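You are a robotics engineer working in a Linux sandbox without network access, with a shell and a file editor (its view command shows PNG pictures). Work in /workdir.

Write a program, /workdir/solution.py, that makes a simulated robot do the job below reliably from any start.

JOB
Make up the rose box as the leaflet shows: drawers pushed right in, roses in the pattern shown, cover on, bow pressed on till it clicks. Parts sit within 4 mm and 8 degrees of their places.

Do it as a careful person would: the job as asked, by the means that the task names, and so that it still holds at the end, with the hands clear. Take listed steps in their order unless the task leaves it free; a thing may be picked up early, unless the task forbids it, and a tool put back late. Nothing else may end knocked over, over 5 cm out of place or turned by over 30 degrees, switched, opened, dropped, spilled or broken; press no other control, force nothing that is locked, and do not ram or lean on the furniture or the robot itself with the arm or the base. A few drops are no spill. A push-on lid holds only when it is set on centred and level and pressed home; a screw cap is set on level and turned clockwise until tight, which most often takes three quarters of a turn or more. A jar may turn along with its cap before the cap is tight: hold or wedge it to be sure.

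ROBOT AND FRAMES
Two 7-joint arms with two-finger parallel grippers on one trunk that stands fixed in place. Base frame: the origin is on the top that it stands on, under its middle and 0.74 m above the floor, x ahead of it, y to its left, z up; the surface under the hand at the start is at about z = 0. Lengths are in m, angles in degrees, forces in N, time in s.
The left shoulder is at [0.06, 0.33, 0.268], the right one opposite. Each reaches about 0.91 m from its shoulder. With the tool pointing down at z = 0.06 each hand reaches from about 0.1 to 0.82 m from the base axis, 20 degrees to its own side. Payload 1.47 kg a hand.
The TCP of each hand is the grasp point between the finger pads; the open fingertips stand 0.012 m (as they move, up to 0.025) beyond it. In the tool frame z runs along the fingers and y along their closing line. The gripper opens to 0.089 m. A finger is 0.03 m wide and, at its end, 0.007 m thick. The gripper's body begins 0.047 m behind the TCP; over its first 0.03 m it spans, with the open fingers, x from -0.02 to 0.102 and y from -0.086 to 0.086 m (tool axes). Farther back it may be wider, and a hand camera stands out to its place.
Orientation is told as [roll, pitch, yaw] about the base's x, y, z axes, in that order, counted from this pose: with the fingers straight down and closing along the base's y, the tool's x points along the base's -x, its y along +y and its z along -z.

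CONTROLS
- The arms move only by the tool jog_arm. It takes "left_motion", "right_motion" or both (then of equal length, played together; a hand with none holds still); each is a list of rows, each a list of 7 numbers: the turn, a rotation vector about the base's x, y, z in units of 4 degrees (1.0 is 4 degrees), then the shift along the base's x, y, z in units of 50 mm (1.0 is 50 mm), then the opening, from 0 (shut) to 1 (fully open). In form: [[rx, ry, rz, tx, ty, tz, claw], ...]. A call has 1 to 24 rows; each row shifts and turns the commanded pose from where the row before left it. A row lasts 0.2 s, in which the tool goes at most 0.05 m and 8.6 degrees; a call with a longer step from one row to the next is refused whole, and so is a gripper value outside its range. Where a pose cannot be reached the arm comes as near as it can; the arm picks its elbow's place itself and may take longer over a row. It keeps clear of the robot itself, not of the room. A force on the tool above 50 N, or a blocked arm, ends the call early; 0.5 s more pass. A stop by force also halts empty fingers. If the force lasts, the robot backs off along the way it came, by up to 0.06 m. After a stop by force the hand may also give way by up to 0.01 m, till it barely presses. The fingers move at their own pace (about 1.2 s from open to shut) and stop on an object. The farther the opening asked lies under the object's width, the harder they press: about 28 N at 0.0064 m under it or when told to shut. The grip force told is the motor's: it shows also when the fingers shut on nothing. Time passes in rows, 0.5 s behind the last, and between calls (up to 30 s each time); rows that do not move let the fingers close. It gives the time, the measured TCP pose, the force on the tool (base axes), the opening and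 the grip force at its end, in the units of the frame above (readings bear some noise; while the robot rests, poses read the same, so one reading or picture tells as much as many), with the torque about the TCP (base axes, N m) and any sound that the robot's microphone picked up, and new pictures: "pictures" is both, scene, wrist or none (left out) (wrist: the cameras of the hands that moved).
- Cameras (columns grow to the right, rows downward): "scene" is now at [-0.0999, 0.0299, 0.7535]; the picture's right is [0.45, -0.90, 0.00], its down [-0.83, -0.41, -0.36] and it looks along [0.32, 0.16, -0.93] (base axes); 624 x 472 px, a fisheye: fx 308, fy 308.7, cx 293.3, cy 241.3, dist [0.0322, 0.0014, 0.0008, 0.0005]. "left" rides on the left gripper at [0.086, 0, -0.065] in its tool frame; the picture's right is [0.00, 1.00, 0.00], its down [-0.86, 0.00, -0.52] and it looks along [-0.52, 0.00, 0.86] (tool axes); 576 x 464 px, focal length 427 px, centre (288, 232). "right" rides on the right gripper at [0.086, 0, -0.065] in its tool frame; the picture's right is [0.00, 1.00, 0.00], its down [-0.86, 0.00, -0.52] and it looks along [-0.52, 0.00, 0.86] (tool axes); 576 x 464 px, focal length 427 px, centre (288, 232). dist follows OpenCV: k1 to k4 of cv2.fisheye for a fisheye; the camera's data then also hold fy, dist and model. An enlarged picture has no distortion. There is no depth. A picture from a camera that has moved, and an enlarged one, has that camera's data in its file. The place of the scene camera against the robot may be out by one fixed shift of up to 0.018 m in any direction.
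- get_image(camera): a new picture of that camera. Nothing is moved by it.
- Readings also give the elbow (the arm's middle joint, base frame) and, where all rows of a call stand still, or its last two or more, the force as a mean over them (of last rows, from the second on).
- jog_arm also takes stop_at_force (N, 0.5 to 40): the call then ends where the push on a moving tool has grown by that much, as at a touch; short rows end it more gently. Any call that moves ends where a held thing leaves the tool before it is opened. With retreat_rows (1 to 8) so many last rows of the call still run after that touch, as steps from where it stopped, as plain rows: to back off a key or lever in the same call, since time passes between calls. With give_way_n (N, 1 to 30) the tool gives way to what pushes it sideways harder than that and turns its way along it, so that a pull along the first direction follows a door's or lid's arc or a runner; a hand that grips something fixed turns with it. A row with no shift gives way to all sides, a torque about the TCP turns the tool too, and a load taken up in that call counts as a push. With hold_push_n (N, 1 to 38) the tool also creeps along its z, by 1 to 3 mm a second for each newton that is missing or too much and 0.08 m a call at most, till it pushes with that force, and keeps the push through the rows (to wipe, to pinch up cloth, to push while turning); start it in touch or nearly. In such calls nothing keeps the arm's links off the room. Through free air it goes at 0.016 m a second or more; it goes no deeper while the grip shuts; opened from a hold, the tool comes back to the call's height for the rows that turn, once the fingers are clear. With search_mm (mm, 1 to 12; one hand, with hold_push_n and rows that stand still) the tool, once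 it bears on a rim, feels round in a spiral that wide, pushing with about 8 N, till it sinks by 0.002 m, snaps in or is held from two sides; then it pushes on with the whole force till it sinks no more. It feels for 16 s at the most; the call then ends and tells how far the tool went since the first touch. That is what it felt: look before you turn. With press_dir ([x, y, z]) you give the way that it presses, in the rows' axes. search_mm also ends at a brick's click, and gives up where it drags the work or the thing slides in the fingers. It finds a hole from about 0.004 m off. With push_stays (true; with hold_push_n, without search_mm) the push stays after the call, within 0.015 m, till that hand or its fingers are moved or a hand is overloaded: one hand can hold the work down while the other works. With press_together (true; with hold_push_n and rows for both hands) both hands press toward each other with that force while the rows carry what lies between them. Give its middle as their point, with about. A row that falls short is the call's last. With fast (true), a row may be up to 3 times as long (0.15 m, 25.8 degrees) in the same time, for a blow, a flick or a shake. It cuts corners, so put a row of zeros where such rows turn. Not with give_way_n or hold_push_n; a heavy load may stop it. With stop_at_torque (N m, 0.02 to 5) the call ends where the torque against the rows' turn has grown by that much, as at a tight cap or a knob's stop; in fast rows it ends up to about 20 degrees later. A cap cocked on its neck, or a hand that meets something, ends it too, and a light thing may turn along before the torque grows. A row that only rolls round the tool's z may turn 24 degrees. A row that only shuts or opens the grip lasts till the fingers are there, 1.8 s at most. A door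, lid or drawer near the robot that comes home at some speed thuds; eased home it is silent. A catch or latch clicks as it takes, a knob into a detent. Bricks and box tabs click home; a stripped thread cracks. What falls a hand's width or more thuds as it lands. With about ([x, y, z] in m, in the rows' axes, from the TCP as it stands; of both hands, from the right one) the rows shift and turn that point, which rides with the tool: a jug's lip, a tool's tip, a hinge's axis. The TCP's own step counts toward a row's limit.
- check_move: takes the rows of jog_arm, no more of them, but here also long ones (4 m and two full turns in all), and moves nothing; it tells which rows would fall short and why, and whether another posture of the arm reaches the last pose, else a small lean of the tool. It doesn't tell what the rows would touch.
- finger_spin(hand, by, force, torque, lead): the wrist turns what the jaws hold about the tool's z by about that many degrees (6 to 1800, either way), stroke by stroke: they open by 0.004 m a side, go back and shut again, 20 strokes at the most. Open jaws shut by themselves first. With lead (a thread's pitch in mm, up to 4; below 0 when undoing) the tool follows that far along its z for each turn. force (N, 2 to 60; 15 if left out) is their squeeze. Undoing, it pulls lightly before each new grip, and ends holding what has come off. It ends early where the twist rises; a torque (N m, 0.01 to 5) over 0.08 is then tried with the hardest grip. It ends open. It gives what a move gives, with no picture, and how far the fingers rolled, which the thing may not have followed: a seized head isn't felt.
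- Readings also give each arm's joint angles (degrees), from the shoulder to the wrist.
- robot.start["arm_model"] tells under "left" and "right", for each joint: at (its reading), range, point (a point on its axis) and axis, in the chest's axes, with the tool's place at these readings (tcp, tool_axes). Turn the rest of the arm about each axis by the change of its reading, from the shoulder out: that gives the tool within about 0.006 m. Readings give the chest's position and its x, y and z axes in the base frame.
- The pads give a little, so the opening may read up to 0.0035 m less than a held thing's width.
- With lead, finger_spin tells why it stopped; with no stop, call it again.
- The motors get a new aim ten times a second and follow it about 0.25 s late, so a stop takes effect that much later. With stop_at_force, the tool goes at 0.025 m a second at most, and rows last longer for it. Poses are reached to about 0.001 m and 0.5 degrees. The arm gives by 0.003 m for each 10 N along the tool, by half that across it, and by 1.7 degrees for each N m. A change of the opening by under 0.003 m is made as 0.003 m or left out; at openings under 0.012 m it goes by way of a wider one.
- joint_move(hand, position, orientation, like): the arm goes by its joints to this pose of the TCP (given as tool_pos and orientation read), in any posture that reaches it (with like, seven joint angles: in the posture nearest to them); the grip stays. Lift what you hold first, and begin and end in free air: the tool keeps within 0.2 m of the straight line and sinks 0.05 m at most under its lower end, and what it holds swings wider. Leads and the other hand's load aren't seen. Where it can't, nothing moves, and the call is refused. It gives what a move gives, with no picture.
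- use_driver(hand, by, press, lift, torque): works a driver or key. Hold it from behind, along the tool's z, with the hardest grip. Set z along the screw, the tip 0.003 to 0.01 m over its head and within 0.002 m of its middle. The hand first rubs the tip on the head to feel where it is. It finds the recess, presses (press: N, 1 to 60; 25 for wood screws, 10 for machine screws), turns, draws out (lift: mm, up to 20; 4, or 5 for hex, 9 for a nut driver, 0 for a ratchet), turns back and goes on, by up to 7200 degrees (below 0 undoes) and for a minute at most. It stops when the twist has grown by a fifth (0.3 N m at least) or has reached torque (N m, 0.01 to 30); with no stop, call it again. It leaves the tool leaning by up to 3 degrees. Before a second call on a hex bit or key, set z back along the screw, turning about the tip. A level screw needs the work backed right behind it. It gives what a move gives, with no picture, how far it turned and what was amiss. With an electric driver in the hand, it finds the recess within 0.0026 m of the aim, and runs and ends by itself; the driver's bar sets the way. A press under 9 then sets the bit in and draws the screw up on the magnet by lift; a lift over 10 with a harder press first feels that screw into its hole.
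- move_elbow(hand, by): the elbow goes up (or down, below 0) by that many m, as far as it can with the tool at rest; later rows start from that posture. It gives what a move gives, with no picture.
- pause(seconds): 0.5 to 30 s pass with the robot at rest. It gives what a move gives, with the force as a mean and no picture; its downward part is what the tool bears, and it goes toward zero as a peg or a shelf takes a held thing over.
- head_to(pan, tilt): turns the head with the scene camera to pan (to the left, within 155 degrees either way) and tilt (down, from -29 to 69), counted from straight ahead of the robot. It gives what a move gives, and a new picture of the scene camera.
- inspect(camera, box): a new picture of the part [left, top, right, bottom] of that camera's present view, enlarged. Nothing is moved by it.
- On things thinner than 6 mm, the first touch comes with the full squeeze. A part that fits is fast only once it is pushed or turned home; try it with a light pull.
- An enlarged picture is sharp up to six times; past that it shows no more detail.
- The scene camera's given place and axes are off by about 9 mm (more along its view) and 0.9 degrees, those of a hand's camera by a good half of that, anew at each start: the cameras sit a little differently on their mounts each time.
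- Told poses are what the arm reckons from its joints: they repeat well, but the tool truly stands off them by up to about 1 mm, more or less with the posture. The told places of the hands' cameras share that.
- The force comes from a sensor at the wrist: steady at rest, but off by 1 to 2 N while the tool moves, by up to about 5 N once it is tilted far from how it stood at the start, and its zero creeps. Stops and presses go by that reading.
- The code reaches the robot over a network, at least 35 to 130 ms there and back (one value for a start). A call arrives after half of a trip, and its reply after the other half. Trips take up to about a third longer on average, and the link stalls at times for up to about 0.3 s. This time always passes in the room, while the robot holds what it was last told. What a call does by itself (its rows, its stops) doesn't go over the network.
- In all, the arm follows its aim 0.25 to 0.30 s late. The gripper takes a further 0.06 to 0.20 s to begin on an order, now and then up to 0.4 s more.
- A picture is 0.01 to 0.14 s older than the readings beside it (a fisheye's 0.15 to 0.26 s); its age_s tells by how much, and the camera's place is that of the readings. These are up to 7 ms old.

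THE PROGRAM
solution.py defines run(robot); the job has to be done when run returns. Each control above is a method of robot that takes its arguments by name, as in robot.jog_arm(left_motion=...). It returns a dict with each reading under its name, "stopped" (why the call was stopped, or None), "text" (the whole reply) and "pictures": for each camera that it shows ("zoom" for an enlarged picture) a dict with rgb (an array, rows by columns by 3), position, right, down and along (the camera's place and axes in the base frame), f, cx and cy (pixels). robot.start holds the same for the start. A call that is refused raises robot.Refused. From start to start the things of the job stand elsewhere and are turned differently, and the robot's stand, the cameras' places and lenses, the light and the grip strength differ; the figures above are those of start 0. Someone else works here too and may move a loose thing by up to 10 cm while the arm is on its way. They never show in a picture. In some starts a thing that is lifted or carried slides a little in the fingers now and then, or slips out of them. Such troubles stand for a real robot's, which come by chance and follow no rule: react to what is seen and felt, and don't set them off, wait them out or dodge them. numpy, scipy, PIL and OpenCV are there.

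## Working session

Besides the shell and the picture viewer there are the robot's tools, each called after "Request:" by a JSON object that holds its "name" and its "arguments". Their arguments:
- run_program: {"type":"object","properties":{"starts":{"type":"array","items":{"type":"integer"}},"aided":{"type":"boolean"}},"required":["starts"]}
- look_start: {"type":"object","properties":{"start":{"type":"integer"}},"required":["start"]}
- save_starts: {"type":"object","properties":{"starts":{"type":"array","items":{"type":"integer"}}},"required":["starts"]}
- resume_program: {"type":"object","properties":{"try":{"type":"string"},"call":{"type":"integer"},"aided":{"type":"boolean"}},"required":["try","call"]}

Start 0 reads:
time: 0.0
left_tool_pos: [0.3869, 0.3601, 0.3091]
left_orientation: [0.0, 0.1, 0.0]
left_ft_force: [0.0, 0.0, 0.0]
left_ft_torque: [0.0, 0.0, 0.0]
left_finger_gap: 0.0888
left_grasp_force: 0.1
left_joint angles: [-53.4, -38.3, 35.3, 130.0, 21.1, 83.4, 153.1]
left_elbow: [-0.0039, 0.1931, 0.5251]
right_tool_pos: [0.3181, -0.0397, 0.3753]
right_orientation: [0.0, 0.0, 0.0]
right_ft_force: [0.0, 0.0, 0.0]
right_ft_torque: [0.0, 0.0, 0.0]
right_finger_gap: 0.0888
right_grasp_force: 0.0
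right_joint angles: [42.8, -16.8, 4.6, 109.9, 1.3, 86.8, -132.9]
right_elbow: [0.0321, -0.3499, 0.5639]
chest position: [0.0, 0.0, 0.268]
chest axes: [[1.0, 0.0, 0.0], [0.0, 1.0, 0.0], [0.0, 0.0, 1.0]]
head pan, tilt: [26.4, 68.8]
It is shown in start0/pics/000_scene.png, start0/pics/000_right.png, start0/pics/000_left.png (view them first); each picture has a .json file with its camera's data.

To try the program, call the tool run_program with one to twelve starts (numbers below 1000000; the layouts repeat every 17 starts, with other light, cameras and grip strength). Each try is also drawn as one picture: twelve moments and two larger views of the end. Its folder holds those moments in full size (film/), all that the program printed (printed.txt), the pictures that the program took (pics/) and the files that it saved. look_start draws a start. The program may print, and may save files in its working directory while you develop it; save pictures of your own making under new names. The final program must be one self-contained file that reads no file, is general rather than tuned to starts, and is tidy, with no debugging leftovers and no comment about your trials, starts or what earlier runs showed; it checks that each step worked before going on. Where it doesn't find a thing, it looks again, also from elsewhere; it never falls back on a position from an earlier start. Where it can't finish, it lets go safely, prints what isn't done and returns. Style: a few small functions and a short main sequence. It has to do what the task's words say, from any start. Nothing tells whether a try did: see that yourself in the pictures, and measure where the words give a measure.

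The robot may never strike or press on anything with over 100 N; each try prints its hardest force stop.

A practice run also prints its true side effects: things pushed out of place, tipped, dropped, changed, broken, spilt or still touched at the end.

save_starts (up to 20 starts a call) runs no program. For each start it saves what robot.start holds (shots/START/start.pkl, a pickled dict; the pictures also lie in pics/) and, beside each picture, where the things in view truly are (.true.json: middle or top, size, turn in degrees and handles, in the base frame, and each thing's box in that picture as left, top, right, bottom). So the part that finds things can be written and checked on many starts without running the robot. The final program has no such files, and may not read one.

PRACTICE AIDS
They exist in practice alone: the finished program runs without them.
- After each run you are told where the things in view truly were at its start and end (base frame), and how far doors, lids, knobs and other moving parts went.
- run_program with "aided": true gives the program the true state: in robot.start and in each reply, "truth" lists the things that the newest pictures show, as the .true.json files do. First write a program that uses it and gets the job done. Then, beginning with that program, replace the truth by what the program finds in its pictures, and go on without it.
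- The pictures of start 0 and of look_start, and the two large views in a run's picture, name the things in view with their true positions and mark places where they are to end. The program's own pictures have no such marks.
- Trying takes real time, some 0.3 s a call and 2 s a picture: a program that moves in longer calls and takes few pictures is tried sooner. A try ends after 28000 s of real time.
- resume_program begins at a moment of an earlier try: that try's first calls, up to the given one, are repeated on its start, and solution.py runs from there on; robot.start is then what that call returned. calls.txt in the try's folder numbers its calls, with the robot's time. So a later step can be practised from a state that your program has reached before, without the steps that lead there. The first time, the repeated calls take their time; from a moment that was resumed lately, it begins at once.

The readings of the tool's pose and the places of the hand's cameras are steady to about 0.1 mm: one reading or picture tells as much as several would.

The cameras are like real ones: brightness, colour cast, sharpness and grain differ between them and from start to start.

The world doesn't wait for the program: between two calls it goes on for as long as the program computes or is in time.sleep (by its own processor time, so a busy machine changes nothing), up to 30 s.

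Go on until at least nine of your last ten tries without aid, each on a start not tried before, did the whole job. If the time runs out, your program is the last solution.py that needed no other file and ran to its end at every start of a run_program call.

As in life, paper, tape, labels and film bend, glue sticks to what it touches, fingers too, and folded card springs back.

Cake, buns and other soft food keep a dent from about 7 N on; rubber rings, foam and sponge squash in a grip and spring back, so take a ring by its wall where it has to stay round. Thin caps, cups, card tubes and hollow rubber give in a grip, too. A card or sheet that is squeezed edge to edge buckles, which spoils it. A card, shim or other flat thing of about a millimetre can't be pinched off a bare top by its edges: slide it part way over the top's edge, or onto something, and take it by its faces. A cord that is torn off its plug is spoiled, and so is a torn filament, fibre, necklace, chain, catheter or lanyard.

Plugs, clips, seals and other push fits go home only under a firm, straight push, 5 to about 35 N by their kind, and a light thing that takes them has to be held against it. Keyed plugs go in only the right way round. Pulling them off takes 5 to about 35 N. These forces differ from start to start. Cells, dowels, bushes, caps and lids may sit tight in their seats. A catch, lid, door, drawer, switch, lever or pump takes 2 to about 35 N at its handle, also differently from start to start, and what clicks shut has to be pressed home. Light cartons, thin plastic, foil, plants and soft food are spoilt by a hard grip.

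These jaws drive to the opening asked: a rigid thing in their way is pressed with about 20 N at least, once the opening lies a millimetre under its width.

```bash
cd /workdir; ls -laR . | head -50; for f in start0/pics/*.json; do echo $f; cat $f; echo; done; nproc; free -g; python3 -c "import cv2, scipy, numpy; print(cv2.__version__, scipy.__version__, numpy.__version__)"; pip list 2>/dev/null
```

```text
.:
total 16
drwxr-xr-x  4 agent agent 4096 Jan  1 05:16 .
drwxr-xr-x 22 root  root  4096 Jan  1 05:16 ..
drwxr-xr-x  2 agent agent 4096 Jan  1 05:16 pics
drwxr-xr-x  3 agent agent 4096 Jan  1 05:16 start0

./pics:
total 8
drwxr-xr-x 2 agent agent 4096 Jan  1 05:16 .
drwxr-xr-x 4 agent agent 4096 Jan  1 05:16 ..

./start0:
total 12
drwxr-xr-x 3 agent agent 4096 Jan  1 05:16 .
drwxr-xr-x 4 agent agent 4096 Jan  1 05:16 ..
drwxr-xr-x 2 agent agent 4096 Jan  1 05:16 pics

./start0/pics:
total 1188
drwxr-xr-x 2 agent agent   4096 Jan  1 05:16 .
drwxr-xr-x 3 agent agent   4096 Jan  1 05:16 ..
-rw-r--r-- 1 agent agent    194 Jan  1  1970 000_left.json
-rw-r--r-- 1 agent agent 384160 Jan  1  1970 000_left.png
-rw-r--r-- 1 agent agent    190 Jan  1  1970 000_right.json
-rw-r--r-- 1 agent agent 371302 Jan  1  1970 000_right.png
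-rw-r--r-- 1 agent agent    272 Jan  1  1970 000_scene.json
-rw-r--r-- 1 agent agent 434500 Jan  1  1970 000_scene.png
start0/pics/000_left.json
{"position": [0.3013, 0.3605, 0.374], "right": [-0.0005, 1.0, 0.001], "down": [0.8572, -0.0001, 0.5149], "along": [0.5149, 0.0012, -0.8572], "f": 427.1, "cx": 288.0, "cy": 232.0, "age_s": 0.096}
start0/pics/000_right.json
{"position": [0.2314, -0.0396, 0.4402], "right": [-0.0011, 1.0, 0.0017], "down": [0.8558, 0.0, 0.5174], "along": [0.5174, 0.002, -0.8558], "f": 427.1, "cx": 288.0, "cy": 232.0, "age_s": 0.1}
start0/pics/000_scene.json
{"position": [-0.0999, 0.0299, 0.7535], "right": [0.4453, -0.8954, 0.0], "down": [-0.8345, -0.415, -0.3624], "along": [0.3245, 0.1613, -0.932], "f": 308.0, "cx": 293.3, "cy": 241.3, "fy": 308.7, "dist": [0.0322, 0.0014, 0.0008, 0.0005], "model": "fisheye", "age_s": 0.232}
2
               total        used        free      shared  buff/cache   available
Mem:               3           0           3           0           0           3
Swap:              0           0           0
4.12.0 1.16.1 2.3.5
```

View /workdir/start0/pics/000_scene.png

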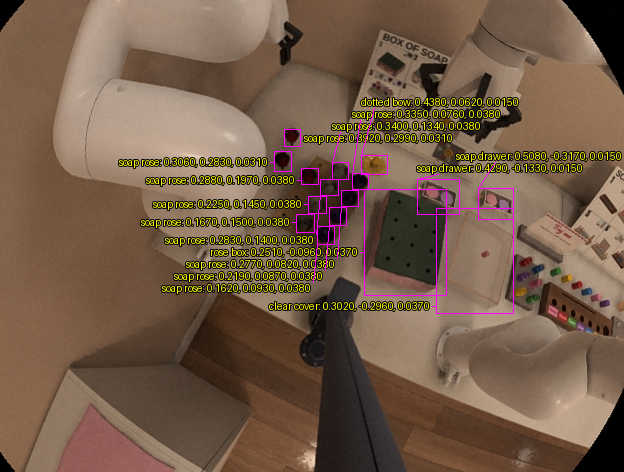

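View /workdir/start0/pics/000_right.png

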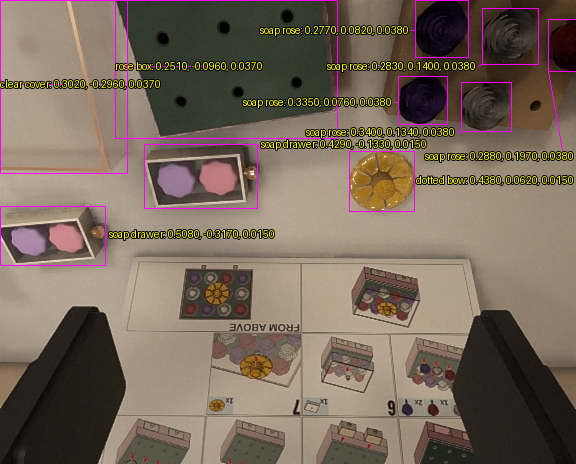

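View /workdir/start0/pics/000_left.png

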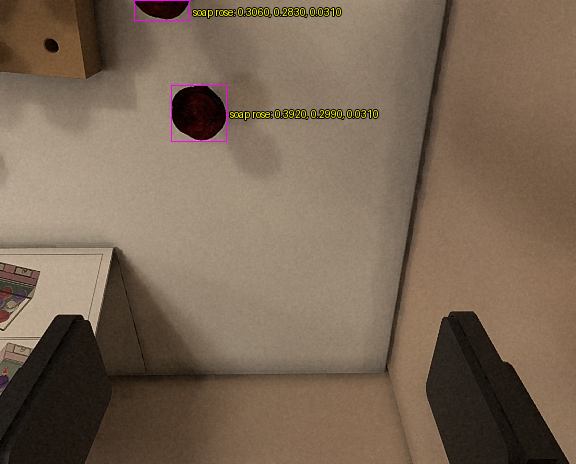

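Request:
{"name": "save_starts", "arguments": {"starts": [0,1,2,3,4,5,6,7,8,9,10,11,12,13,14,15,16]}}

```text
shots/0: start.pkl, pics/000_scene.true.json, pics/000_right.true.json, pics/000_left.true.json
shots/1: start.pkl, pics/000_scene.true.json, pics/000_right.true.json, pics/000_left.true.json
shots/2: start.pkl, pics/000_scene.true.json, pics/000_right.true.json, pics/000_left.true.json
shots/3: start.pkl, pics/000_scene.true.json, pics/000_right.true.json, pics/000_left.true.json
shots/4: start.pkl, pics/000_scene.true.json, pics/000_right.true.json, pics/000_left.true.json
shots/5: start.pkl, pics/000_scene.true.json, pics/000_right.true.json, pics/000_left.true.json
shots/6: start.pkl, pics/000_scene.true.json, pics/000_right.true.json, pics/000_left.true.json
shots/7: start.pkl, pics/000_scene.true.json, pics/000_right.true.json, pics/000_left.true.json
shots/8: start.pkl, pics/000_scene.true.json, pics/000_right.true.json, pics/000_left.true.json
shots/9: start.pkl, pics/000_scene.true.json, pics/000_right.true.json, pics/000_left.true.json
shots/10: start.pkl, pics/000_scene.true.json, pics/000_right.true.json, pics/000_left.true.json
shots/11: start.pkl, pics/000_scene.true.json, pics/000_right.true.json, pics/000_left.true.json
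shots/12: start.pkl, pics/000_scene.true.json, pics/000_right.true.json, pics/000_left.true.json
shots/13: start.pkl, pics/000_scene.true.json, pics/000_right.true.json, pics/000_left.true.json
shots/14: start.pkl, pics/000_scene.true.json, pics/000_right.true.json, pics/000_left.true.json
shots/15: start.pkl, pics/000_scene.true.json, pics/000_right.true.json, pics/000_left.true.json
shots/16: start.pkl, pics/000_scene.true.json, pics/000_right.true.json, pics/000_left.true.json
```

```bash
cd /workdir; ls -R shots | head -30; ls pics | head
```

```text
shots:
0
1
10
11
12
13
14
15
16
2
3
4
5
6
7
8
9

shots/0:
pics
start.pkl

shots/0/pics:
000_left.json
000_left.png
000_left.true.json
000_right.json
000_right.png
000_right.true.json
```

```bash
cd /workdir; cat shots/0/pics/000_scene.true.json; echo; python3 -c "
import pickle
s=pickle.load(open('shots/0/start.pkl','rb'))
for k,v in s.items():
    if k=='pictures':
        for c,p in v.items(): print(c,{a:(b.shape if hasattr(b,'shape') and b.ndim>1 else b) for a,b in p.items()})
    else: print(k,':',v)
"
```

```text
{"time_s": 0.0, "things": [{"name": "rose box", "centre": [0.251, -0.096, 0.037], "size": [0.212, 0.162, 0.074], "yaw": 9.0, "tilt": 0, "foot_top_z": [0.0, 0.074], "box": [364, 189, 446, 295]}, {"name": "soap drawer", "centre": [0.429, -0.133, 0.015], "size": [0.056, 0.113, 0.029], "yaw": -175.0, "tilt": 0, "foot_top_z": [0.0, 0.029], "box": [417, 179, 459, 214]}, {"name": "soap drawer", "centre": [0.508, -0.317, 0.015], "size": [0.056, 0.113, 0.029], "yaw": -174.0, "tilt": 0, "foot_top_z": [0.0, 0.029], "box": [478, 188, 513, 219]}, {"name": "soap rose", "centre": [0.392, 0.299, 0.031], "size": [0.04, 0.04, 0.062], "yaw": 35.0, "tilt": 0, "foot_top_z": [0.0, 0.063], "box": [284, 129, 300, 146]}, {"name":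 "soap rose", "centre": [0.34, 0.134, 0.038], "size": [0.04, 0.04, 0.062], "yaw": -95.0, "tilt": 0, "foot_top_z": [0.007, 0.07], "box": [332, 162, 348, 179]}, {"name": "soap rose", "centre": [0.335, 0.076, 0.038], "size": [0.04, 0.04, 0.062], "yaw": -95.0, "tilt": 0, "foot_top_z": [0.007, 0.07], "box": [352, 173, 368, 189]}, {"name": "soap rose", "centre": [0.288, 0.197, 0.038], "size": [0.04, 0.04, 0.062], "yaw": -95.0, "tilt": 0, "foot_top_z": [0.007, 0.07], "box": [301, 168, 318, 184]}, {"name": "soap rose", "centre": [0.283, 0.14, 0.038], "size": [0.04, 0.04, 0.062], "yaw": -95.0, "tilt": 0, "foot_top_z": [0.007, 0.07], "box": [320, 179, 338, 195]}, {"name": "soap rose", "centre": [0.277, 0.082, 0.038], "size": [0.04, 0.04, 0.062], "yaw": -95.0, "tilt": 0, "foot_top_z": [0.007, 0.07], "box": [341, 190, 358, 206]}, {"name": "soap rose", "centre": [0.225, 0.145, 0.038], "size": [0.04, 0.04, 0.062], "yaw": -95.0, "tilt": 0, "foot_top_z": [0.007, 0.07], "box": [308, 196, 326, 213]}, {"name": "soap rose", "centre": [0.219, 0.087, 0.038], "size": [0.04, 0.04, 0.062], "yaw": -95.0, "tilt": 0, "foot_top_z": [0.007, 0.07], "box": [329, 207, 346, 225]}, {"name": "soap rose", "centre": [0.306, 0.283, 0.031], "size": [0.04, 0.04, 0.062], "yaw": -19.0, "tilt": 0, "foot_top_z": [0.0, 0.063], "box": [274, 151, 291, 171]}, {"name": "soap rose", "centre": [0.167, 0.15, 0.038], "size": [0.04, 0.04, 0.062], "yaw": -95.0, "tilt": 0, "foot_top_z": [0.007, 0.07], "box": [296, 214, 314, 232]}, {"name": "soap rose", "centre": [0.162, 0.093, 0.038], "size": [0.04, 0.04, 0.062], "yaw": -95.0, "tilt": 0, "foot_top_z": [0.007, 0.07], "box": [317, 226, 334, 244]}, {"name": "clear cover", "centre": [0.302, -0.296, 0.037], "size": [0.212, 0.162, 0.074], "yaw": -1.0, "tilt": 0, "foot_top_z": [0.0,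 0.074], "box": [436, 208, 513, 313]}, {"name": "dotted bow", "centre": [0.438, 0.062, 0.015], "size": [0.072, 0.072, 0.03], "yaw": 39.0, "tilt": 0, "foot_top_z": [0.0, 0.03], "box": [361, 155, 387, 174]}]}
stopped : None
text : time: 0.0
left_tool_pos: [0.3869, 0.3601, 0.3091]
left_orientation: [0.0, 0.1, 0.0]
left_ft_force: [0.0, 0.0, 0.0]
left_ft_torque: [0.0, 0.0, 0.0]
left_finger_gap: 0.0888
left_grasp_force: 0.1
left_joint angles: [-53.4, -38.3, 35.3, 130.0, 21.1, 83.4, 153.1]
left_elbow: [-0.0039, 0.1931, 0.5251]
right_tool_pos: [0.3181, -0.0397, 0.3753]
right_orientation: [0.0, 0.0, 0.0]
right_ft_force: [0.0, 0.0, 0.0]
right_ft_torque: [0.0, 0.0, 0.0]
right_finger_gap: 0.0888
right_grasp_force: 0.0
right_joint angles: [42.8, -16.8, 4.6, 109.9, 1.3, 86.8, -132.9]
right_elbow: [0.0321, -0.3499, 0.5639]
chest position: [0.0, 0.0, 0.268]
chest axes: [[1.0, 0.0, 0.0], [0.0, 1.0, 0.0], [0.0, 0.0, 1.0]]
head pan, tilt: [26.4, 68.8]
time : 0.0
left_tool_pos : [0.3869, 0.3601, 0.3091]
left_orientation : [0.0, 0.1, 0.0]
left_ft_force : [0.0, 0.0, 0.0]
left_ft_torque : [0.0, 0.0, 0.0]
left_finger_gap : 0.0888
left_grasp_force : 0.1
left_joint angles : [-53.4, -38.3, 35.3, 130.0, 21.1, 83.4, 153.1]
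left_elbow : [-0.0039, 0.1931, 0.5251]
right_tool_pos : [0.3181, -0.0397, 0.3753]
right_orientation : [0.0, 0.0, 0.0]
right_ft_force : [0.0, 0.0, 0.0]
right_ft_torque : [0.0, 0.0, 0.0]
right_finger_gap : 0.0888
right_grasp_force : 0.0
right_joint angles : [42.8, -16.8, 4.6, 109.9, 1.3, 86.8, -132.9]
right_elbow : [0.0321, -0.3499, 0.5639]
chest position : [0.0, 0.0, 0.268]
chest axes : [[1.0, 0.0, 0.0], [0.0, 1.0, 0.0], [0.0, 0.0, 1.0]]
head pan, tilt : [26.4, 68.8]
scene {'position': array([-0.0999,  0.0299,  0.7535]), 'right': array([ 0.4453, -0.8954,  0.    ]), 'down': array([-0.8345, -0.415 , -0.3624]), 'along': array([ 0.3245,  0.1613, -0.932 ]), 'f': 308.0, 'cx': 293.3, 'cy': 241.3, 'fy': 308.7, 'dist': array([0.0322, 0.0014, 0.0008, 0.0005]), 'model': 'fisheye', 'age_s': 0.232, 'rgb': (472, 624, 3)}
right {'position': array([ 0.2314, -0.0396,  0.4402]), 'right': array([-0.0011,  1.    ,  0.0017]), 'down': array([0.8558, 0.    , 0.5174]), 'along': array([ 0.5174,  0.002 , -0.8558]), 'f': 427.1, 'cx': 288.0, 'cy': 232.0, 'age_s': 0.1, 'rgb': (464, 576, 3)}
left {'position': array([0.3013, 0.3605, 0.374 ]), 'right': array([-5.e-04,  1.e+00,  1.e-03]), 'down': array([ 8.572e-01, -1.000e-04,  5.149e-01]), 'along': array([ 0.5149,  0.0012, -0.8572]), 'f': 427.1, 'cx': 288.0, 'cy': 232.0, 'age_s': 0.096, 'rgb': (464, 576, 3)}
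arm_model : {'left': {'at': [-53.36, -38.29, 35.34, 130.02, 21.1, 83.35, 153.12], 'range': [[-175.0, 175.0], [-116.0, 118.0], [-175.0, 175.0], [-3.0, 181.0], [-175.0, 175.0], [-95.0, 178.0], [-175.0, 175.0]], 'point': [[0.06, 0.33, 0.0], [0.06, 0.33, 0.0], [-0.0483, 0.1843, 0.23], [-0.0039, 0.1932, 0.2565], [0.3197, 0.3258, 0.288], [0.3197, 0.3258, 0.288], [0.3873, 0.3601, 0.1909]], 'axis': [[0.0, 0.0, -1.0], [-0.8024, 0.5968, 0.0], [0.3698, 0.4972, -0.7849], [-0.3836, 0.8511, 0.3584], [-0.8859, -0.4488, 0.1176], [-0.4519, 0.8921, 0.0009], [0.0021, 0.0001, 1.0]], 'slides': [False, False, False, False, False, False, False], 'tcp': [0.387, 0.3601, 0.0411], 'tool_axes': [[-1.0, 0.0003, 0.0021], [0.0003, 1.0, -0.0001], [-0.0021, -0.0001, -1.0]]}, 'right': {'at': [42.76, -16.82, 4.61, 109.93, 1.33, 86.79, -132.89], 'range': [[-175.0, 175.0], [-116.0, 118.0], [-175.0, 175.0], [-3.0, 181.0], [-175.0, 175.0], [-95.0, 178.0], [-175.0, 175.0]], 'point': [[0.06, -0.33, 0.0], [0.06, -0.33, 0.0], [-0.0022, -0.3876, 0.2805], [0.0317, -0.3505, 0.2956], [0.266, -0.0955, 0.3541], [0.266, -0.0955, 0.3541], [0.3178, -0.0398, 0.2572]], 'axis': [[0.0, 0.0, 1.0], [-0.679, 0.7342, 0.0], [-0.2124, -0.1965, 0.9572], [-0.7333, 0.6795, -0.0233], [0.6796, 0.7315, -0.0551], [-0.7327, 0.6806, -0.0002], [0.0008, 0.0006, -1.0]], 'slides': [False, False, False, False, False, False, False], 'tcp': [0.3179, -0.0397, 0.1074], 'tool_axes': [[-1.0, 0.0, -0.0008], [0.0, 1.0, 0.0006], [0.0008, 0.0006, -1.0]]}}
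```

```bash
cd /workdir; mkdir -p tmp; python3 -c "
import cv2, numpy as np
for g in range(3):
    ims=[cv2.imread(f'shots/{i}/pics/000_scene.png') for i in range(g*6,min(17,g*6+6))]
    while len(ims)<6: ims.append(np.zeros_like(ims[0]))
    cv2.imwrite(f'tmp/scenes{g}.png',np.vstack([np.hstack(ims[:3]),np.hstack(ims[3:])]))
"
```

```text
(no output)
```

View /workdir/tmp/scenes0.png

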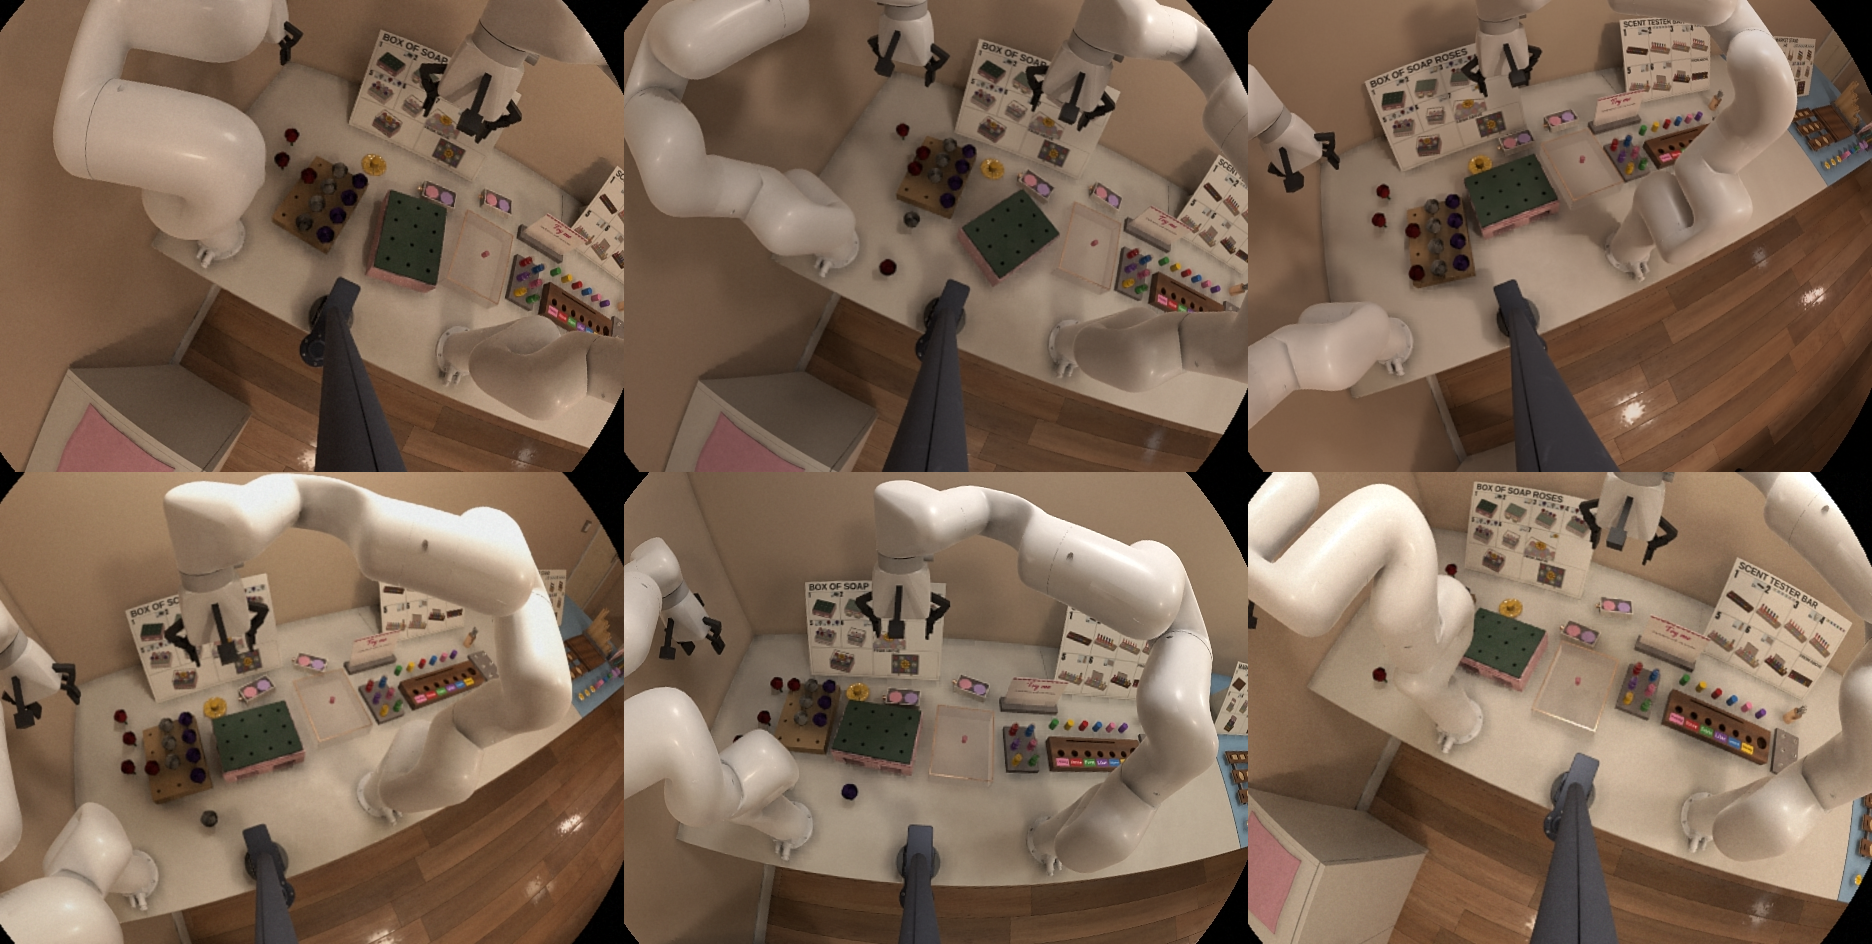

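View /workdir/tmp/scenes1.png

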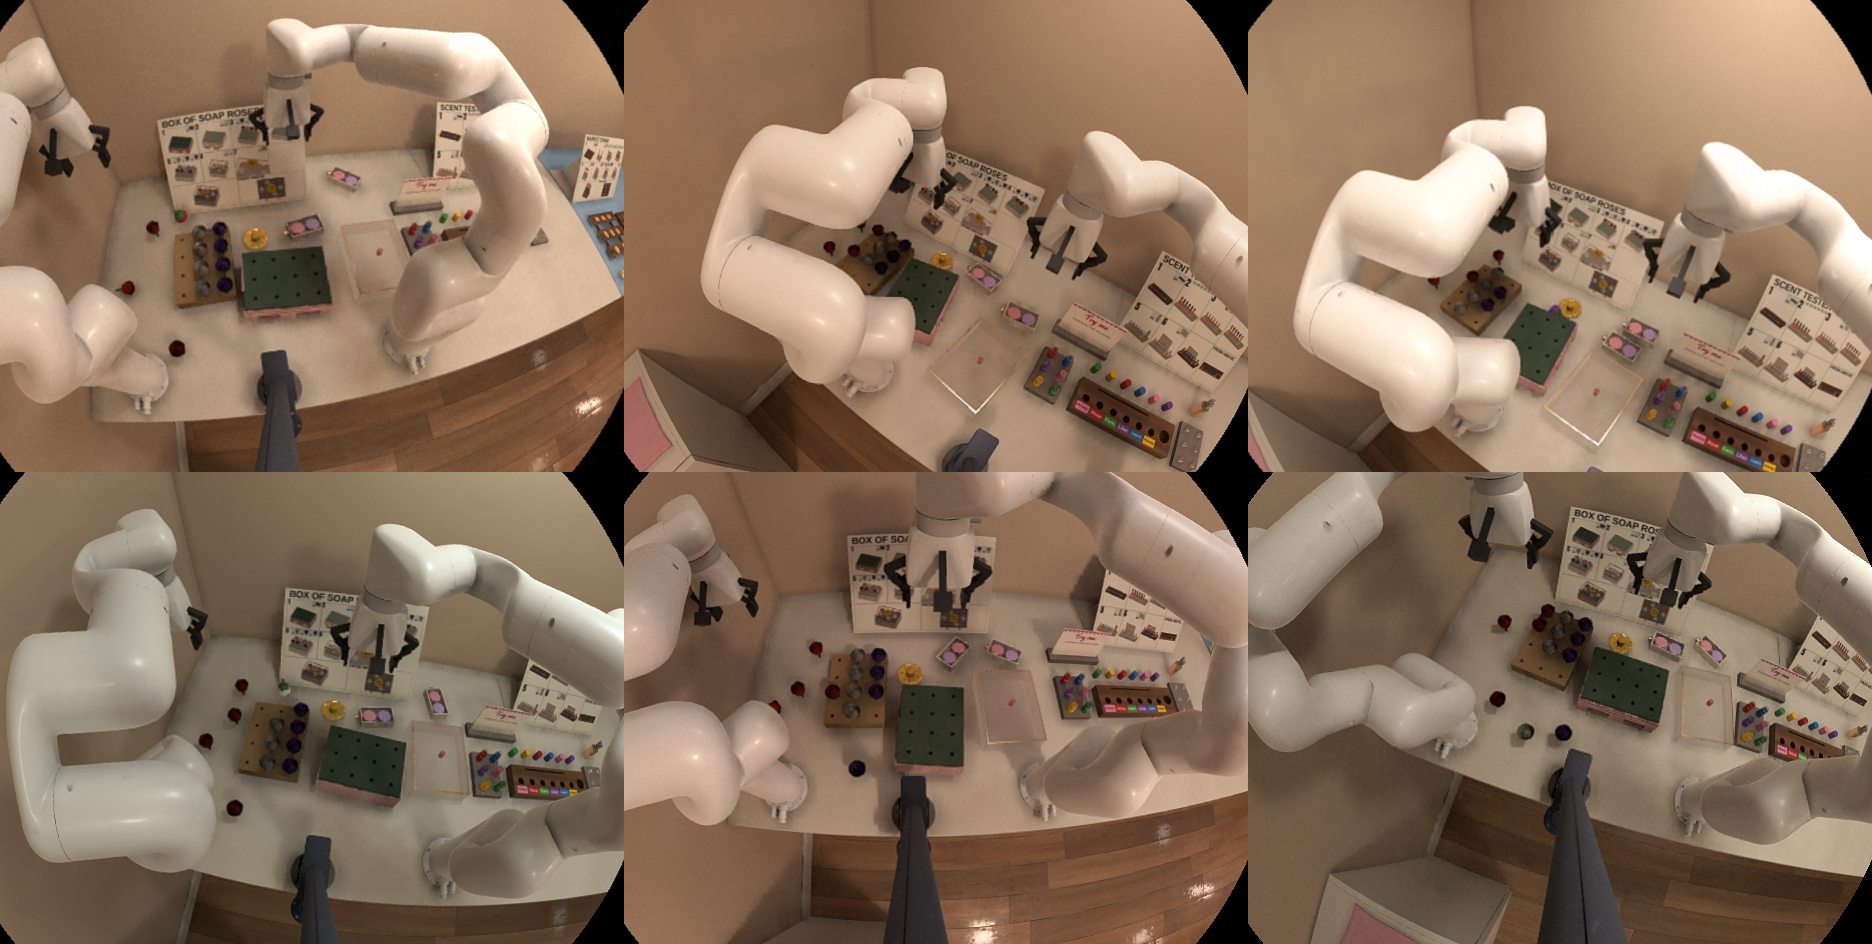

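View /workdir/tmp/scenes2.png

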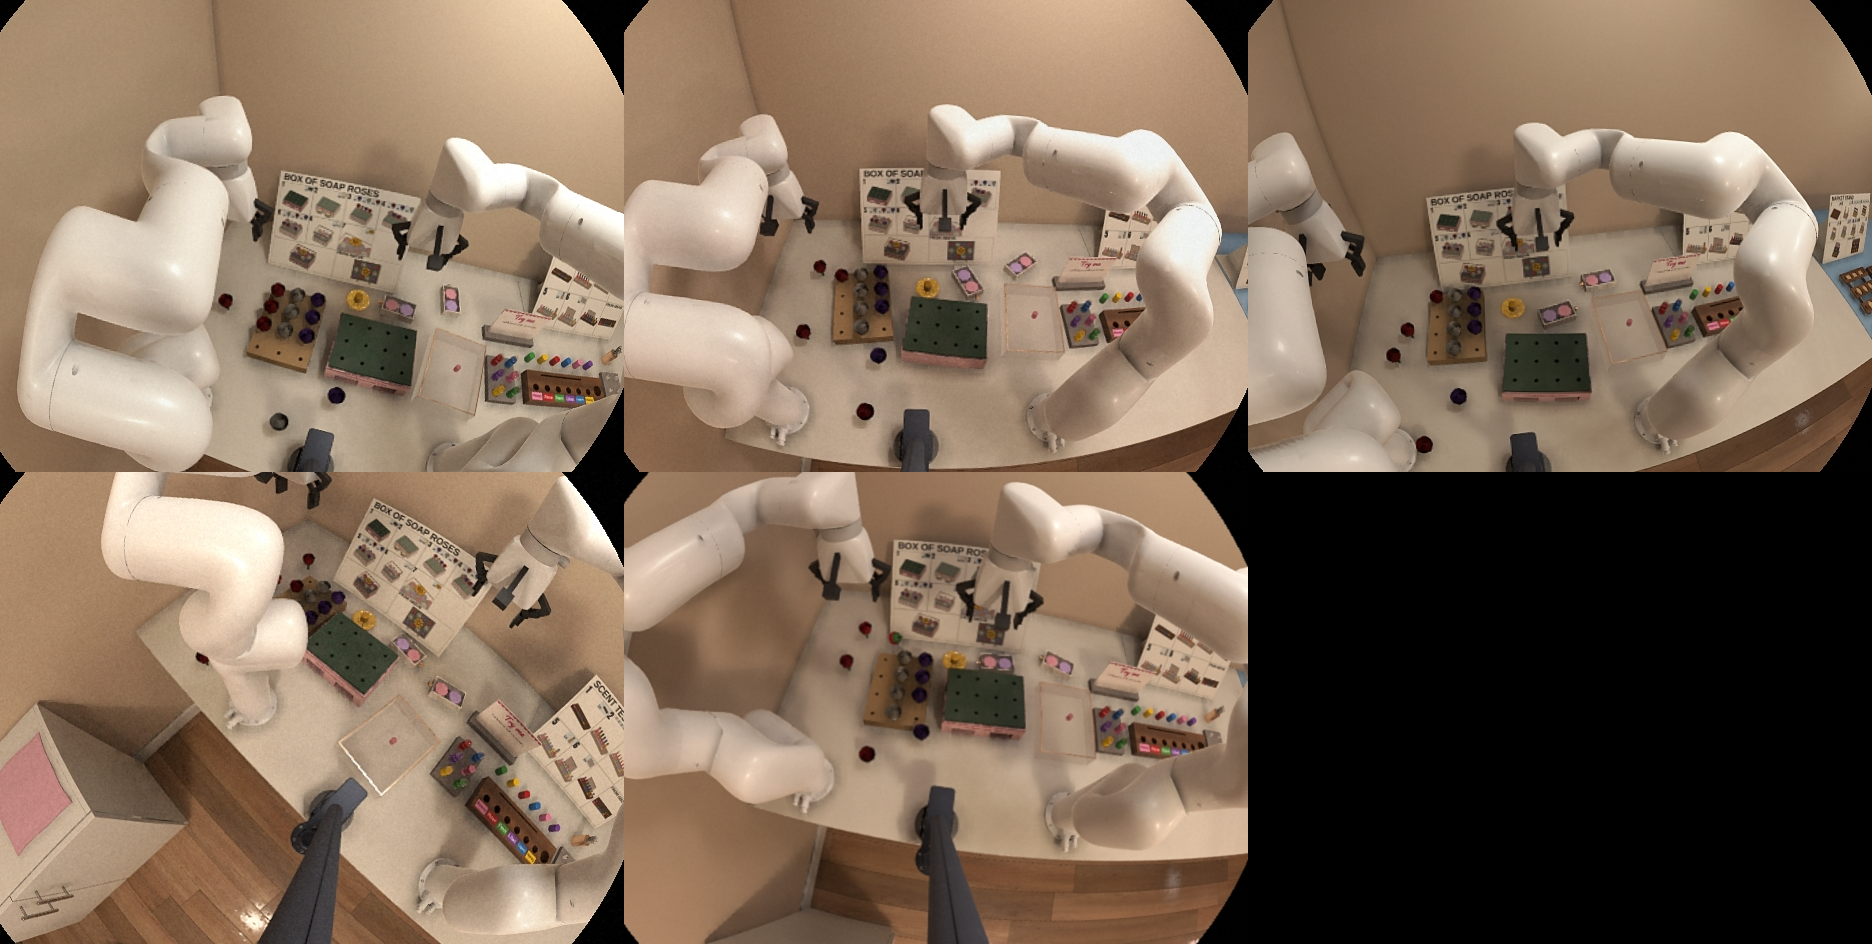

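```bash
cd /workdir; python3 -c "
import json,pickle
for i in range(17):
    T={}
    for c in ['scene','left','right']:
        for t in json.load(open(f'shots/{i}/pics/000_{c}.true.json'))['things']:
            T[(t['name'],tuple(t['centre']))]=t
    s=pickle.load(open(f'shots/{i}/start.pkl','rb'))
    print(i,'L',s['left_tool_pos'],'R',s['right_tool_pos'],s['head pan, tilt'] if 'head pan, tilt' in s else '', 'sh',s['arm_model']['left']['point'][0], s['chest position'])
    o=''
    n=0
    for (nm,c),t in sorted(T.items()):
        if nm=='soap rose':
            n+=1
            if c[2]>0.035: continue
        o+=f' {nm.split()[-1]}({c[0]},{c[1]},{t[\"yaw\"]:.0f}'+(f',tilt{t[\"tilt\"]}' if t['tilt'] else '')+')'
    print('  ',n,o)
"
```

```text
0 L [0.3869, 0.3601, 0.3091] R [0.3181, -0.0397, 0.3753] [26.4, 68.8] sh [0.06, 0.33, 0.0] [0.0, 0.0, 0.268]
   11  cover(0.302,-0.296,-1) bow(0.438,0.062,39) box(0.251,-0.096,9) drawer(0.429,-0.133,-175) drawer(0.508,-0.317,-174) rose(0.306,0.283,-19) rose(0.392,0.299,35)
1 L [0.3844, 0.2582, 0.327] R [0.3878, -0.0565, 0.3528] [23.4, 68.8] sh [0.06, 0.33, 0.0] [-0.0001, -0.0, 0.2681]
   12  cover(0.322,-0.302,0) box(0.255,-0.076,147) drawer(0.451,-0.103,165) drawer(0.522,-0.332,170) rose(0.053,0.168,-18) rose(0.19,0.168,110) rose(0.448,0.314,-12)
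2 L [0.3967, 0.3055, 0.2959] R [0.4384, -0.1481, 0.2979] [-22.5, 68.8] sh [0.06, 0.33, 0.0] [-0.0, -0.0, 0.2679]
   12  cover(0.329,-0.316,2) box(0.311,-0.097,-89) drawer(0.493,-0.175,-180) drawer(0.528,-0.34,-178) rose(0.379,0.269,111) rose(0.467,0.242,-55)
3 L [0.3469, 0.3067, 0.3509] R [0.3171, -0.0445, 0.3773] [-19.8, 57.4] sh [0.06, 0.33, 0.0] [0.0002, 0.0002, 0.2679]
   12  cover(0.338,-0.306,-1) box(0.303,-0.075,-92) drawer(0.474,-0.119,-167) drawer(0.52,-0.313,142) rose(0.135,0.096,43) rose(0.333,0.283,3) rose(0.421,0.27,2) rose(0.507,0.294,-5)
4 L [0.36, 0.5298, 0.3288] R [0.3881, 0.0575, 0.3552] [3.3, 56.4] sh [0.06, 0.33, 0.0] [0.0, 0.0001, 0.268]
   10  cover(0.309,-0.101,-5) bow(0.48,0.215,-90) box(0.319,0.126,-98) carrier(0.377,0.35,-91) drawer(0.459,0.078,178) drawer(0.517,-0.13,159) rose(0.153,0.176,-2) rose(0.346,0.474,82) rose(0.472,0.472,-3)
5 L [0.068, 0.7305, 0.305] R [0.3838, 0.0771, 0.3693] [23.0, 68.8] sh [0.06, 0.33, 0.0] [0.0, 0.0001, 0.2679]
   11  cover(0.25,0.086,1) bow(0.438,0.364,-89) box(0.28,0.317,-92) drawer(0.416,0.139,176) drawer(0.557,0.073,-163) rose(0.077,0.597,57) rose(0.15,0.476,2) rose(0.283,0.692,-22) rose(0.497,0.608,95)
6 L [0.4251, 0.3431, 0.3697] R [0.5222, -0.099, 0.2782] [-9.3, 56.9] sh [0.06, 0.33, 0.0] [-0.0, 0.0, 0.268]
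   12  cover(0.291,-0.309,-1) box(0.256,-0.053,-93) drawer(0.43,-0.129,-170) drawer(0.607,-0.296,141) rose(0.117,0.226,178) rose(0.308,0.4,3,tilt80) rose(0.482,0.311,-17) rose(0.529,0.236,149,tilt160)
7 L [0.363, 0.3919, 0.3446] R [0.3862, 0.0645, 0.317] [36.9, 45.5] sh [0.06, 0.33, 0.0] [0.0001, -0.0, 0.2679]
   9  cover(0.225,0.108,-9) bow(0.475,0.384,-105) bottle(0.315,-0.046,-90) box(0.296,0.344,11) bottle(0.361,-0.046,-90) drawer(0.426,0.084,-174) drawer(0.486,0.244,170) rose(0.272,0.693,118)
8 L [0.3686, 0.3888, 0.3379] R [0.3886, 0.0488, 0.3546] [33.9, 41.2] sh [0.06, 0.33, 0.0] [0.0001, -0.0, 0.2682]
   10  cover(0.242,0.102,-5) bow(0.467,0.305,161) box(0.278,0.307,7) bottle(0.361,-0.046,-90) drawer(0.419,0.111,175) drawer(0.498,0.081,-180) rose(0.281,0.713,172) rose(0.422,0.318,118,tilt80) rose(0.493,0.61,123)
9 L [0.3588, 0.3545, 0.3429] R [0.3884, -0.0482, 0.3131] [9.6, 55.6] sh [0.06, 0.33, 0.0] [0.0002, 0.0, 0.2679]
   12  cover(0.335,-0.303,0) box(0.286,-0.088,84) drawer(0.458,-0.119,-171) drawer(0.551,-0.321,100) rose(0.116,0.207,33) rose(0.283,0.334,-121) rose(0.378,0.279,10) rose(0.486,0.287,158) rose(0.517,0.165,-137,tilt180)
10 L [0.3759, 0.3952, 0.3085] R [0.318, -0.04, 0.3698] [0.5, 65.3] sh [0.06, 0.33, 0.0] [0.0, -0.0001, 0.268]
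   12  cover(0.27,-0.255,-177) box(0.21,-0.044,176) drawer(0.459,-0.124,50) drawer(0.462,-0.268,154) rose(0.103,0.132,-32) rose(0.275,0.404,-163,tilt80) rose(0.322,0.314,-167) rose(0.457,0.283,130)
11 L [0.3123, 0.2358, 0.3726] R [0.3866, -0.0624, 0.3034] [18.8, 68.8] sh [0.06, 0.33, 0.0] [0.0, 0.0, 0.2681]
   12  cover(0.316,-0.302,8) box(0.289,-0.066,-91) drawer(0.486,-0.163,171) drawer(0.526,-0.309,149) rose(0.093,0.139,-94) rose(0.119,0.052,27) rose(0.153,0.235,-71) rose(0.387,0.309,30)
12 L [0.368, 0.28, 0.3198] R [0.4454, -0.1256, 0.2786] [16.9, 45.6] sh [0.06, 0.33, 0.0] [-0.0, 0.0, 0.268]
   12  cover(0.302,-0.305,169) box(0.309,-0.08,-91) drawer(0.483,-0.133,172) drawer(0.559,-0.308,91) rose(0.077,0.095,-18) rose(0.174,-0.013,30) rose(0.345,0.341,8)
13 L [0.433, 0.3122, 0.2801] R [0.4607, -0.0477, 0.2708] [1.4, 47.4] sh [0.06, 0.33, 0.0] [0.0, 0.0, 0.2682]
   12  cover(0.327,-0.311,-6) box(0.292,-0.07,84) drawer(0.462,-0.143,-65) drawer(0.537,-0.325,35) rose(0.073,0.118,-159) rose(0.216,0.099,-88) rose(0.268,0.31,153) rose(0.49,0.311,92)
14 L [0.3343, 0.3208, 0.3804] R [0.4552, -0.0849, 0.2769] [-8.4, 44.9] sh [0.06, 0.33, 0.0] [-0.0003, -0.0, 0.268]
   12  cover(0.323,-0.317,1) box(0.248,-0.077,-98) drawer(0.414,-0.141,11) drawer(0.516,-0.28,-176) rose(0.072,0.231,94) rose(0.189,0.145,116) rose(0.313,0.33,-42) rose(0.392,0.296,30)
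15 L [0.3722, 0.4931, 0.3789] R [0.4621, 0.0275, 0.3505] [45.9, 68.8] sh [0.06, 0.33, 0.0] [0.0001, 0.0001, 0.2681]
   10  cover(0.216,0.008,-8) bow(0.482,0.301,-85) box(0.326,0.238,-88) carrier(0.366,0.45,-91) drawer(0.459,-0.021,-165) drawer(0.484,0.134,-8) rose(0.046,0.509,-45) rose(0.375,0.581,94) rose(0.52,0.575,-14)
16 L [0.3931, 0.2444, 0.3152] R [0.3882, -0.0537, 0.2929] [8.9, 64.4] sh [0.06, 0.33, 0.0] [-0.0002, 0.0001, 0.2679]
   12  cover(0.311,-0.314,0) box(0.328,-0.081,-88) drawer(0.478,-0.109,-176) drawer(0.517,-0.306,160) rose(0.135,0.189,131) rose(0.214,0.069,-4) rose(0.395,0.314,29) rose(0.515,0.19,135,tilt135) rose(0.526,0.293,-172)
```

```bash
cd /workdir; cat > solution.py <<'EOF'
import numpy as np, cv2, pickle
def run(robot):
    r = robot.jog_arm(right_motion=[[0,0,0,0,-0.9,0,1]]*8)
    print(r['text'])
    r = robot.head_to(pan=0, tilt=50)
    print(r['text'])
    for b in ([200,130,400,290],[215,140,310,215],[290,140,385,215],[215,195,310,270],[290,195,385,270]):
        r = robot.inspect(camera='scene', box=b)
        print({k:v for k,v in r['pictures']['zoom'].items() if k!='rgb'}, r['pictures']['zoom']['rgb'].shape)
    print(r['text'])
    print(r.keys())
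EOF
```

```text
(no output)
```

Request:
{"name": "run_program", "arguments": {"starts": [0], "aided": true}}

```text
start 0: the program ran to its end; ended at 5 s after 7 calls; force stops 0; side effects: none; picture: runs/002_start0/film.png
truly, at the start (base frame, m): rose box middle [0.251, -0.096, 0.037], turned 9.0 degrees; soap drawer middle [0.429, -0.133, 0.015], turned -175.0 degrees; soap drawer middle [0.508, -0.317, 0.015], turned -174.0 degrees; soap rose middle [0.392, 0.299, 0.031], turned 35.0 degrees; soap rose middle [0.34, 0.134, 0.038], turned -95.0 degrees; soap rose middle [0.335, 0.076, 0.038], turned -95.0 degrees; soap rose middle [0.288, 0.197, 0.038], turned -95.0 degrees; soap rose middle [0.283, 0.14, 0.038], turned -95.0 degrees; soap rose middle [0.277, 0.082, 0.038], turned -95.0 degrees; soap rose middle [0.225, 0.145, 0.038], turned -95.0 degrees; soap rose middle [0.219, 0.087, 0.038], turned -95.0 degrees; soap rose middle [0.306, 0.283, 0.031], turned -19.0 degrees; soap rose middle [0.167, 0.15, 0.038], turned -95.0 degrees; soap rose middle [0.162, 0.093, 0.038], turned -95.0 degrees; clear cover middle [0.302, -0.296, 0.037], turned -1.0 degrees; dotted bow middle [0.438, 0.062, 0.015], turned 39.0 degrees
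truly, at the end (base frame, m): rose box middle [0.251, -0.096, 0.037], turned 9.0 degrees; soap drawer middle [0.429, -0.133, 0.015], turned -175.0 degrees; soap drawer middle [0.508, -0.317, 0.015], turned -174.0 degrees; soap rose middle [0.392, 0.299, 0.031], turned 35.0 degrees; soap rose middle [0.34, 0.134, 0.038], turned -95.0 degrees; soap rose middle [0.335, 0.076, 0.038], turned -95.0 degrees; soap rose middle [0.288, 0.197, 0.038], turned -95.0 degrees; soap rose middle [0.283, 0.14, 0.038], turned -95.0 degrees; soap rose middle [0.277, 0.082, 0.038], turned -95.0 degrees; soap rose middle [0.225, 0.145, 0.038], turned -95.0 degrees; soap rose middle [0.219, 0.087, 0.038], turned -95.0 degrees; soap rose middle [0.306, 0.283, 0.031], turned -19.0 degrees; soap rose middle [0.167, 0.15, 0.038], turned -95.0 degrees; soap rose middle [0.162, 0.093, 0.038], turned -95.0 degrees; clear cover middle [0.302, -0.296, 0.037], turned -1.0 degrees; dotted bow middle [0.438, 0.062, 0.015], turned 39.0 degrees
ight_grasp_force: 0.1
right_joint angles: [40.8, -51.1, -30.1, 125.1, -23.4, 100.8, -163.8]
right_elbow: [-0.074, -0.48, 0.4879]
right joints allow a turn about the tool's z of: [360.0, -80.0]
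chest position: [0.0, 0.0, 0.268]
chest axes: [[1.0, 0.0, 0.0], [0.0, 1.0, 0.0], [0.0, 0.0, 1.0]]
head pan, tilt: [26.4, 68.8]
time: 4.4
left_tool_pos: [0.3869, 0.3601, 0.309]
left_orientation: [0.0, 0.1, 0.0]
left_ft_force: [-0.1, 0.1, 0.2]
left_ft_torque: [-0.01, -0.02, 0.0]
left_finger_gap: 0.0888
left_grasp_force: 0.1
left_joint angles: [-53.4, -38.3, 35.3, 130.0, 21.1, 83.3, 153.1]
left_elbow: [-0.0039, 0.1931, 0.5251]
right_tool_pos: [0.3181, -0.399, 0.3753]
right_orientation: [0.0, -0.1, 0.0]
right_ft_force: [0.0, -0.2, 0.1]
right_ft_torque: [0.03, -0.01, 0.0]
right_finger_gap: 0.0888
right_grasp_force: 0.1
right_joint angles: [40.8, -51.1, -30.1, 125.1, -23.4, 100.9, -163.8]
right_elbow: [-0.0739, -0.4798, 0.4871]
chest position: [0.0, 0.0, 0.268]
chest axes: [[1.0, 0.0, 0.0], [0.0, 1.0, 0.0], [0.0, 0.0, 1.0]]
head pan, tilt: [0.1, 50.0]
{'position': array([-6.310e-02,  1.000e-04,  7.806e-01]), 'right': array([ 0.0013, -1.    ,  0.    ]), 'down': array([-0.7658, -0.001 , -0.6431]), 'along': array([ 0.6431,  0.0008, -0.7658]), 'f': 891.9, 'cx': 289.5, 'cy': 412.2, 'age_s': 0.213} (624, 624, 3)
{'position': array([-6.310e-02,  1.000e-04,  7.806e-01]), 'right': array([ 0.0013, -1.    ,  0.    ]), 'down': array([-0.7657, -0.001 , -0.6432]), 'along': array([ 0.6432,  0.0008, -0.7657]), 'f': 1923.8, 'cx': 515.5, 'cy': 727.0, 'age_s': 0.244} (624, 624, 3)
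{'position': array([-6.310e-02,  1.000e-04,  7.806e-01]), 'right': array([ 0.0013, -1.    ,  0.    ]), 'down': array([-0.7657, -0.001 , -0.6432]), 'along': array([ 0.6432,  0.0008, -0.7657]), 'f': 1902.8, 'cx': 21.1, 'cy': 725.0, 'age_s': 0.244} (624, 624, 3)
{'position': array([-6.310e-02,  1.000e-04,  7.806e-01]), 'right': array([ 0.0013, -1.    ,  0.    ]), 'down': array([-0.7657, -0.001 , -0.6432]), 'along': array([ 0.6432,  0.0008, -0.7657]), 'f': 1978.3, 'cx': 516.0, 'cy': 370.1, 'age_s': 0.221} (624, 624, 3)
{'position': array([-6.310e-02,  1.000e-04,  7.806e-01]), 'right': array([ 0.0013, -1.    ,  0.    ]), 'down': array([-0.7657, -0.001 , -0.6432]), 'along': array([ 0.6432,  0.0008, -0.7657]), 'f': 1958.9, 'cx': 20.8, 'cy': 370.0, 'age_s': 0.245} (624, 624, 3)
6.36 times; it has an f, cx and cy of its own
dict_keys(['stopped', 'text', '6.36 times; it has an f, cx and cy of its own', 'truth', 'pictures'])
```

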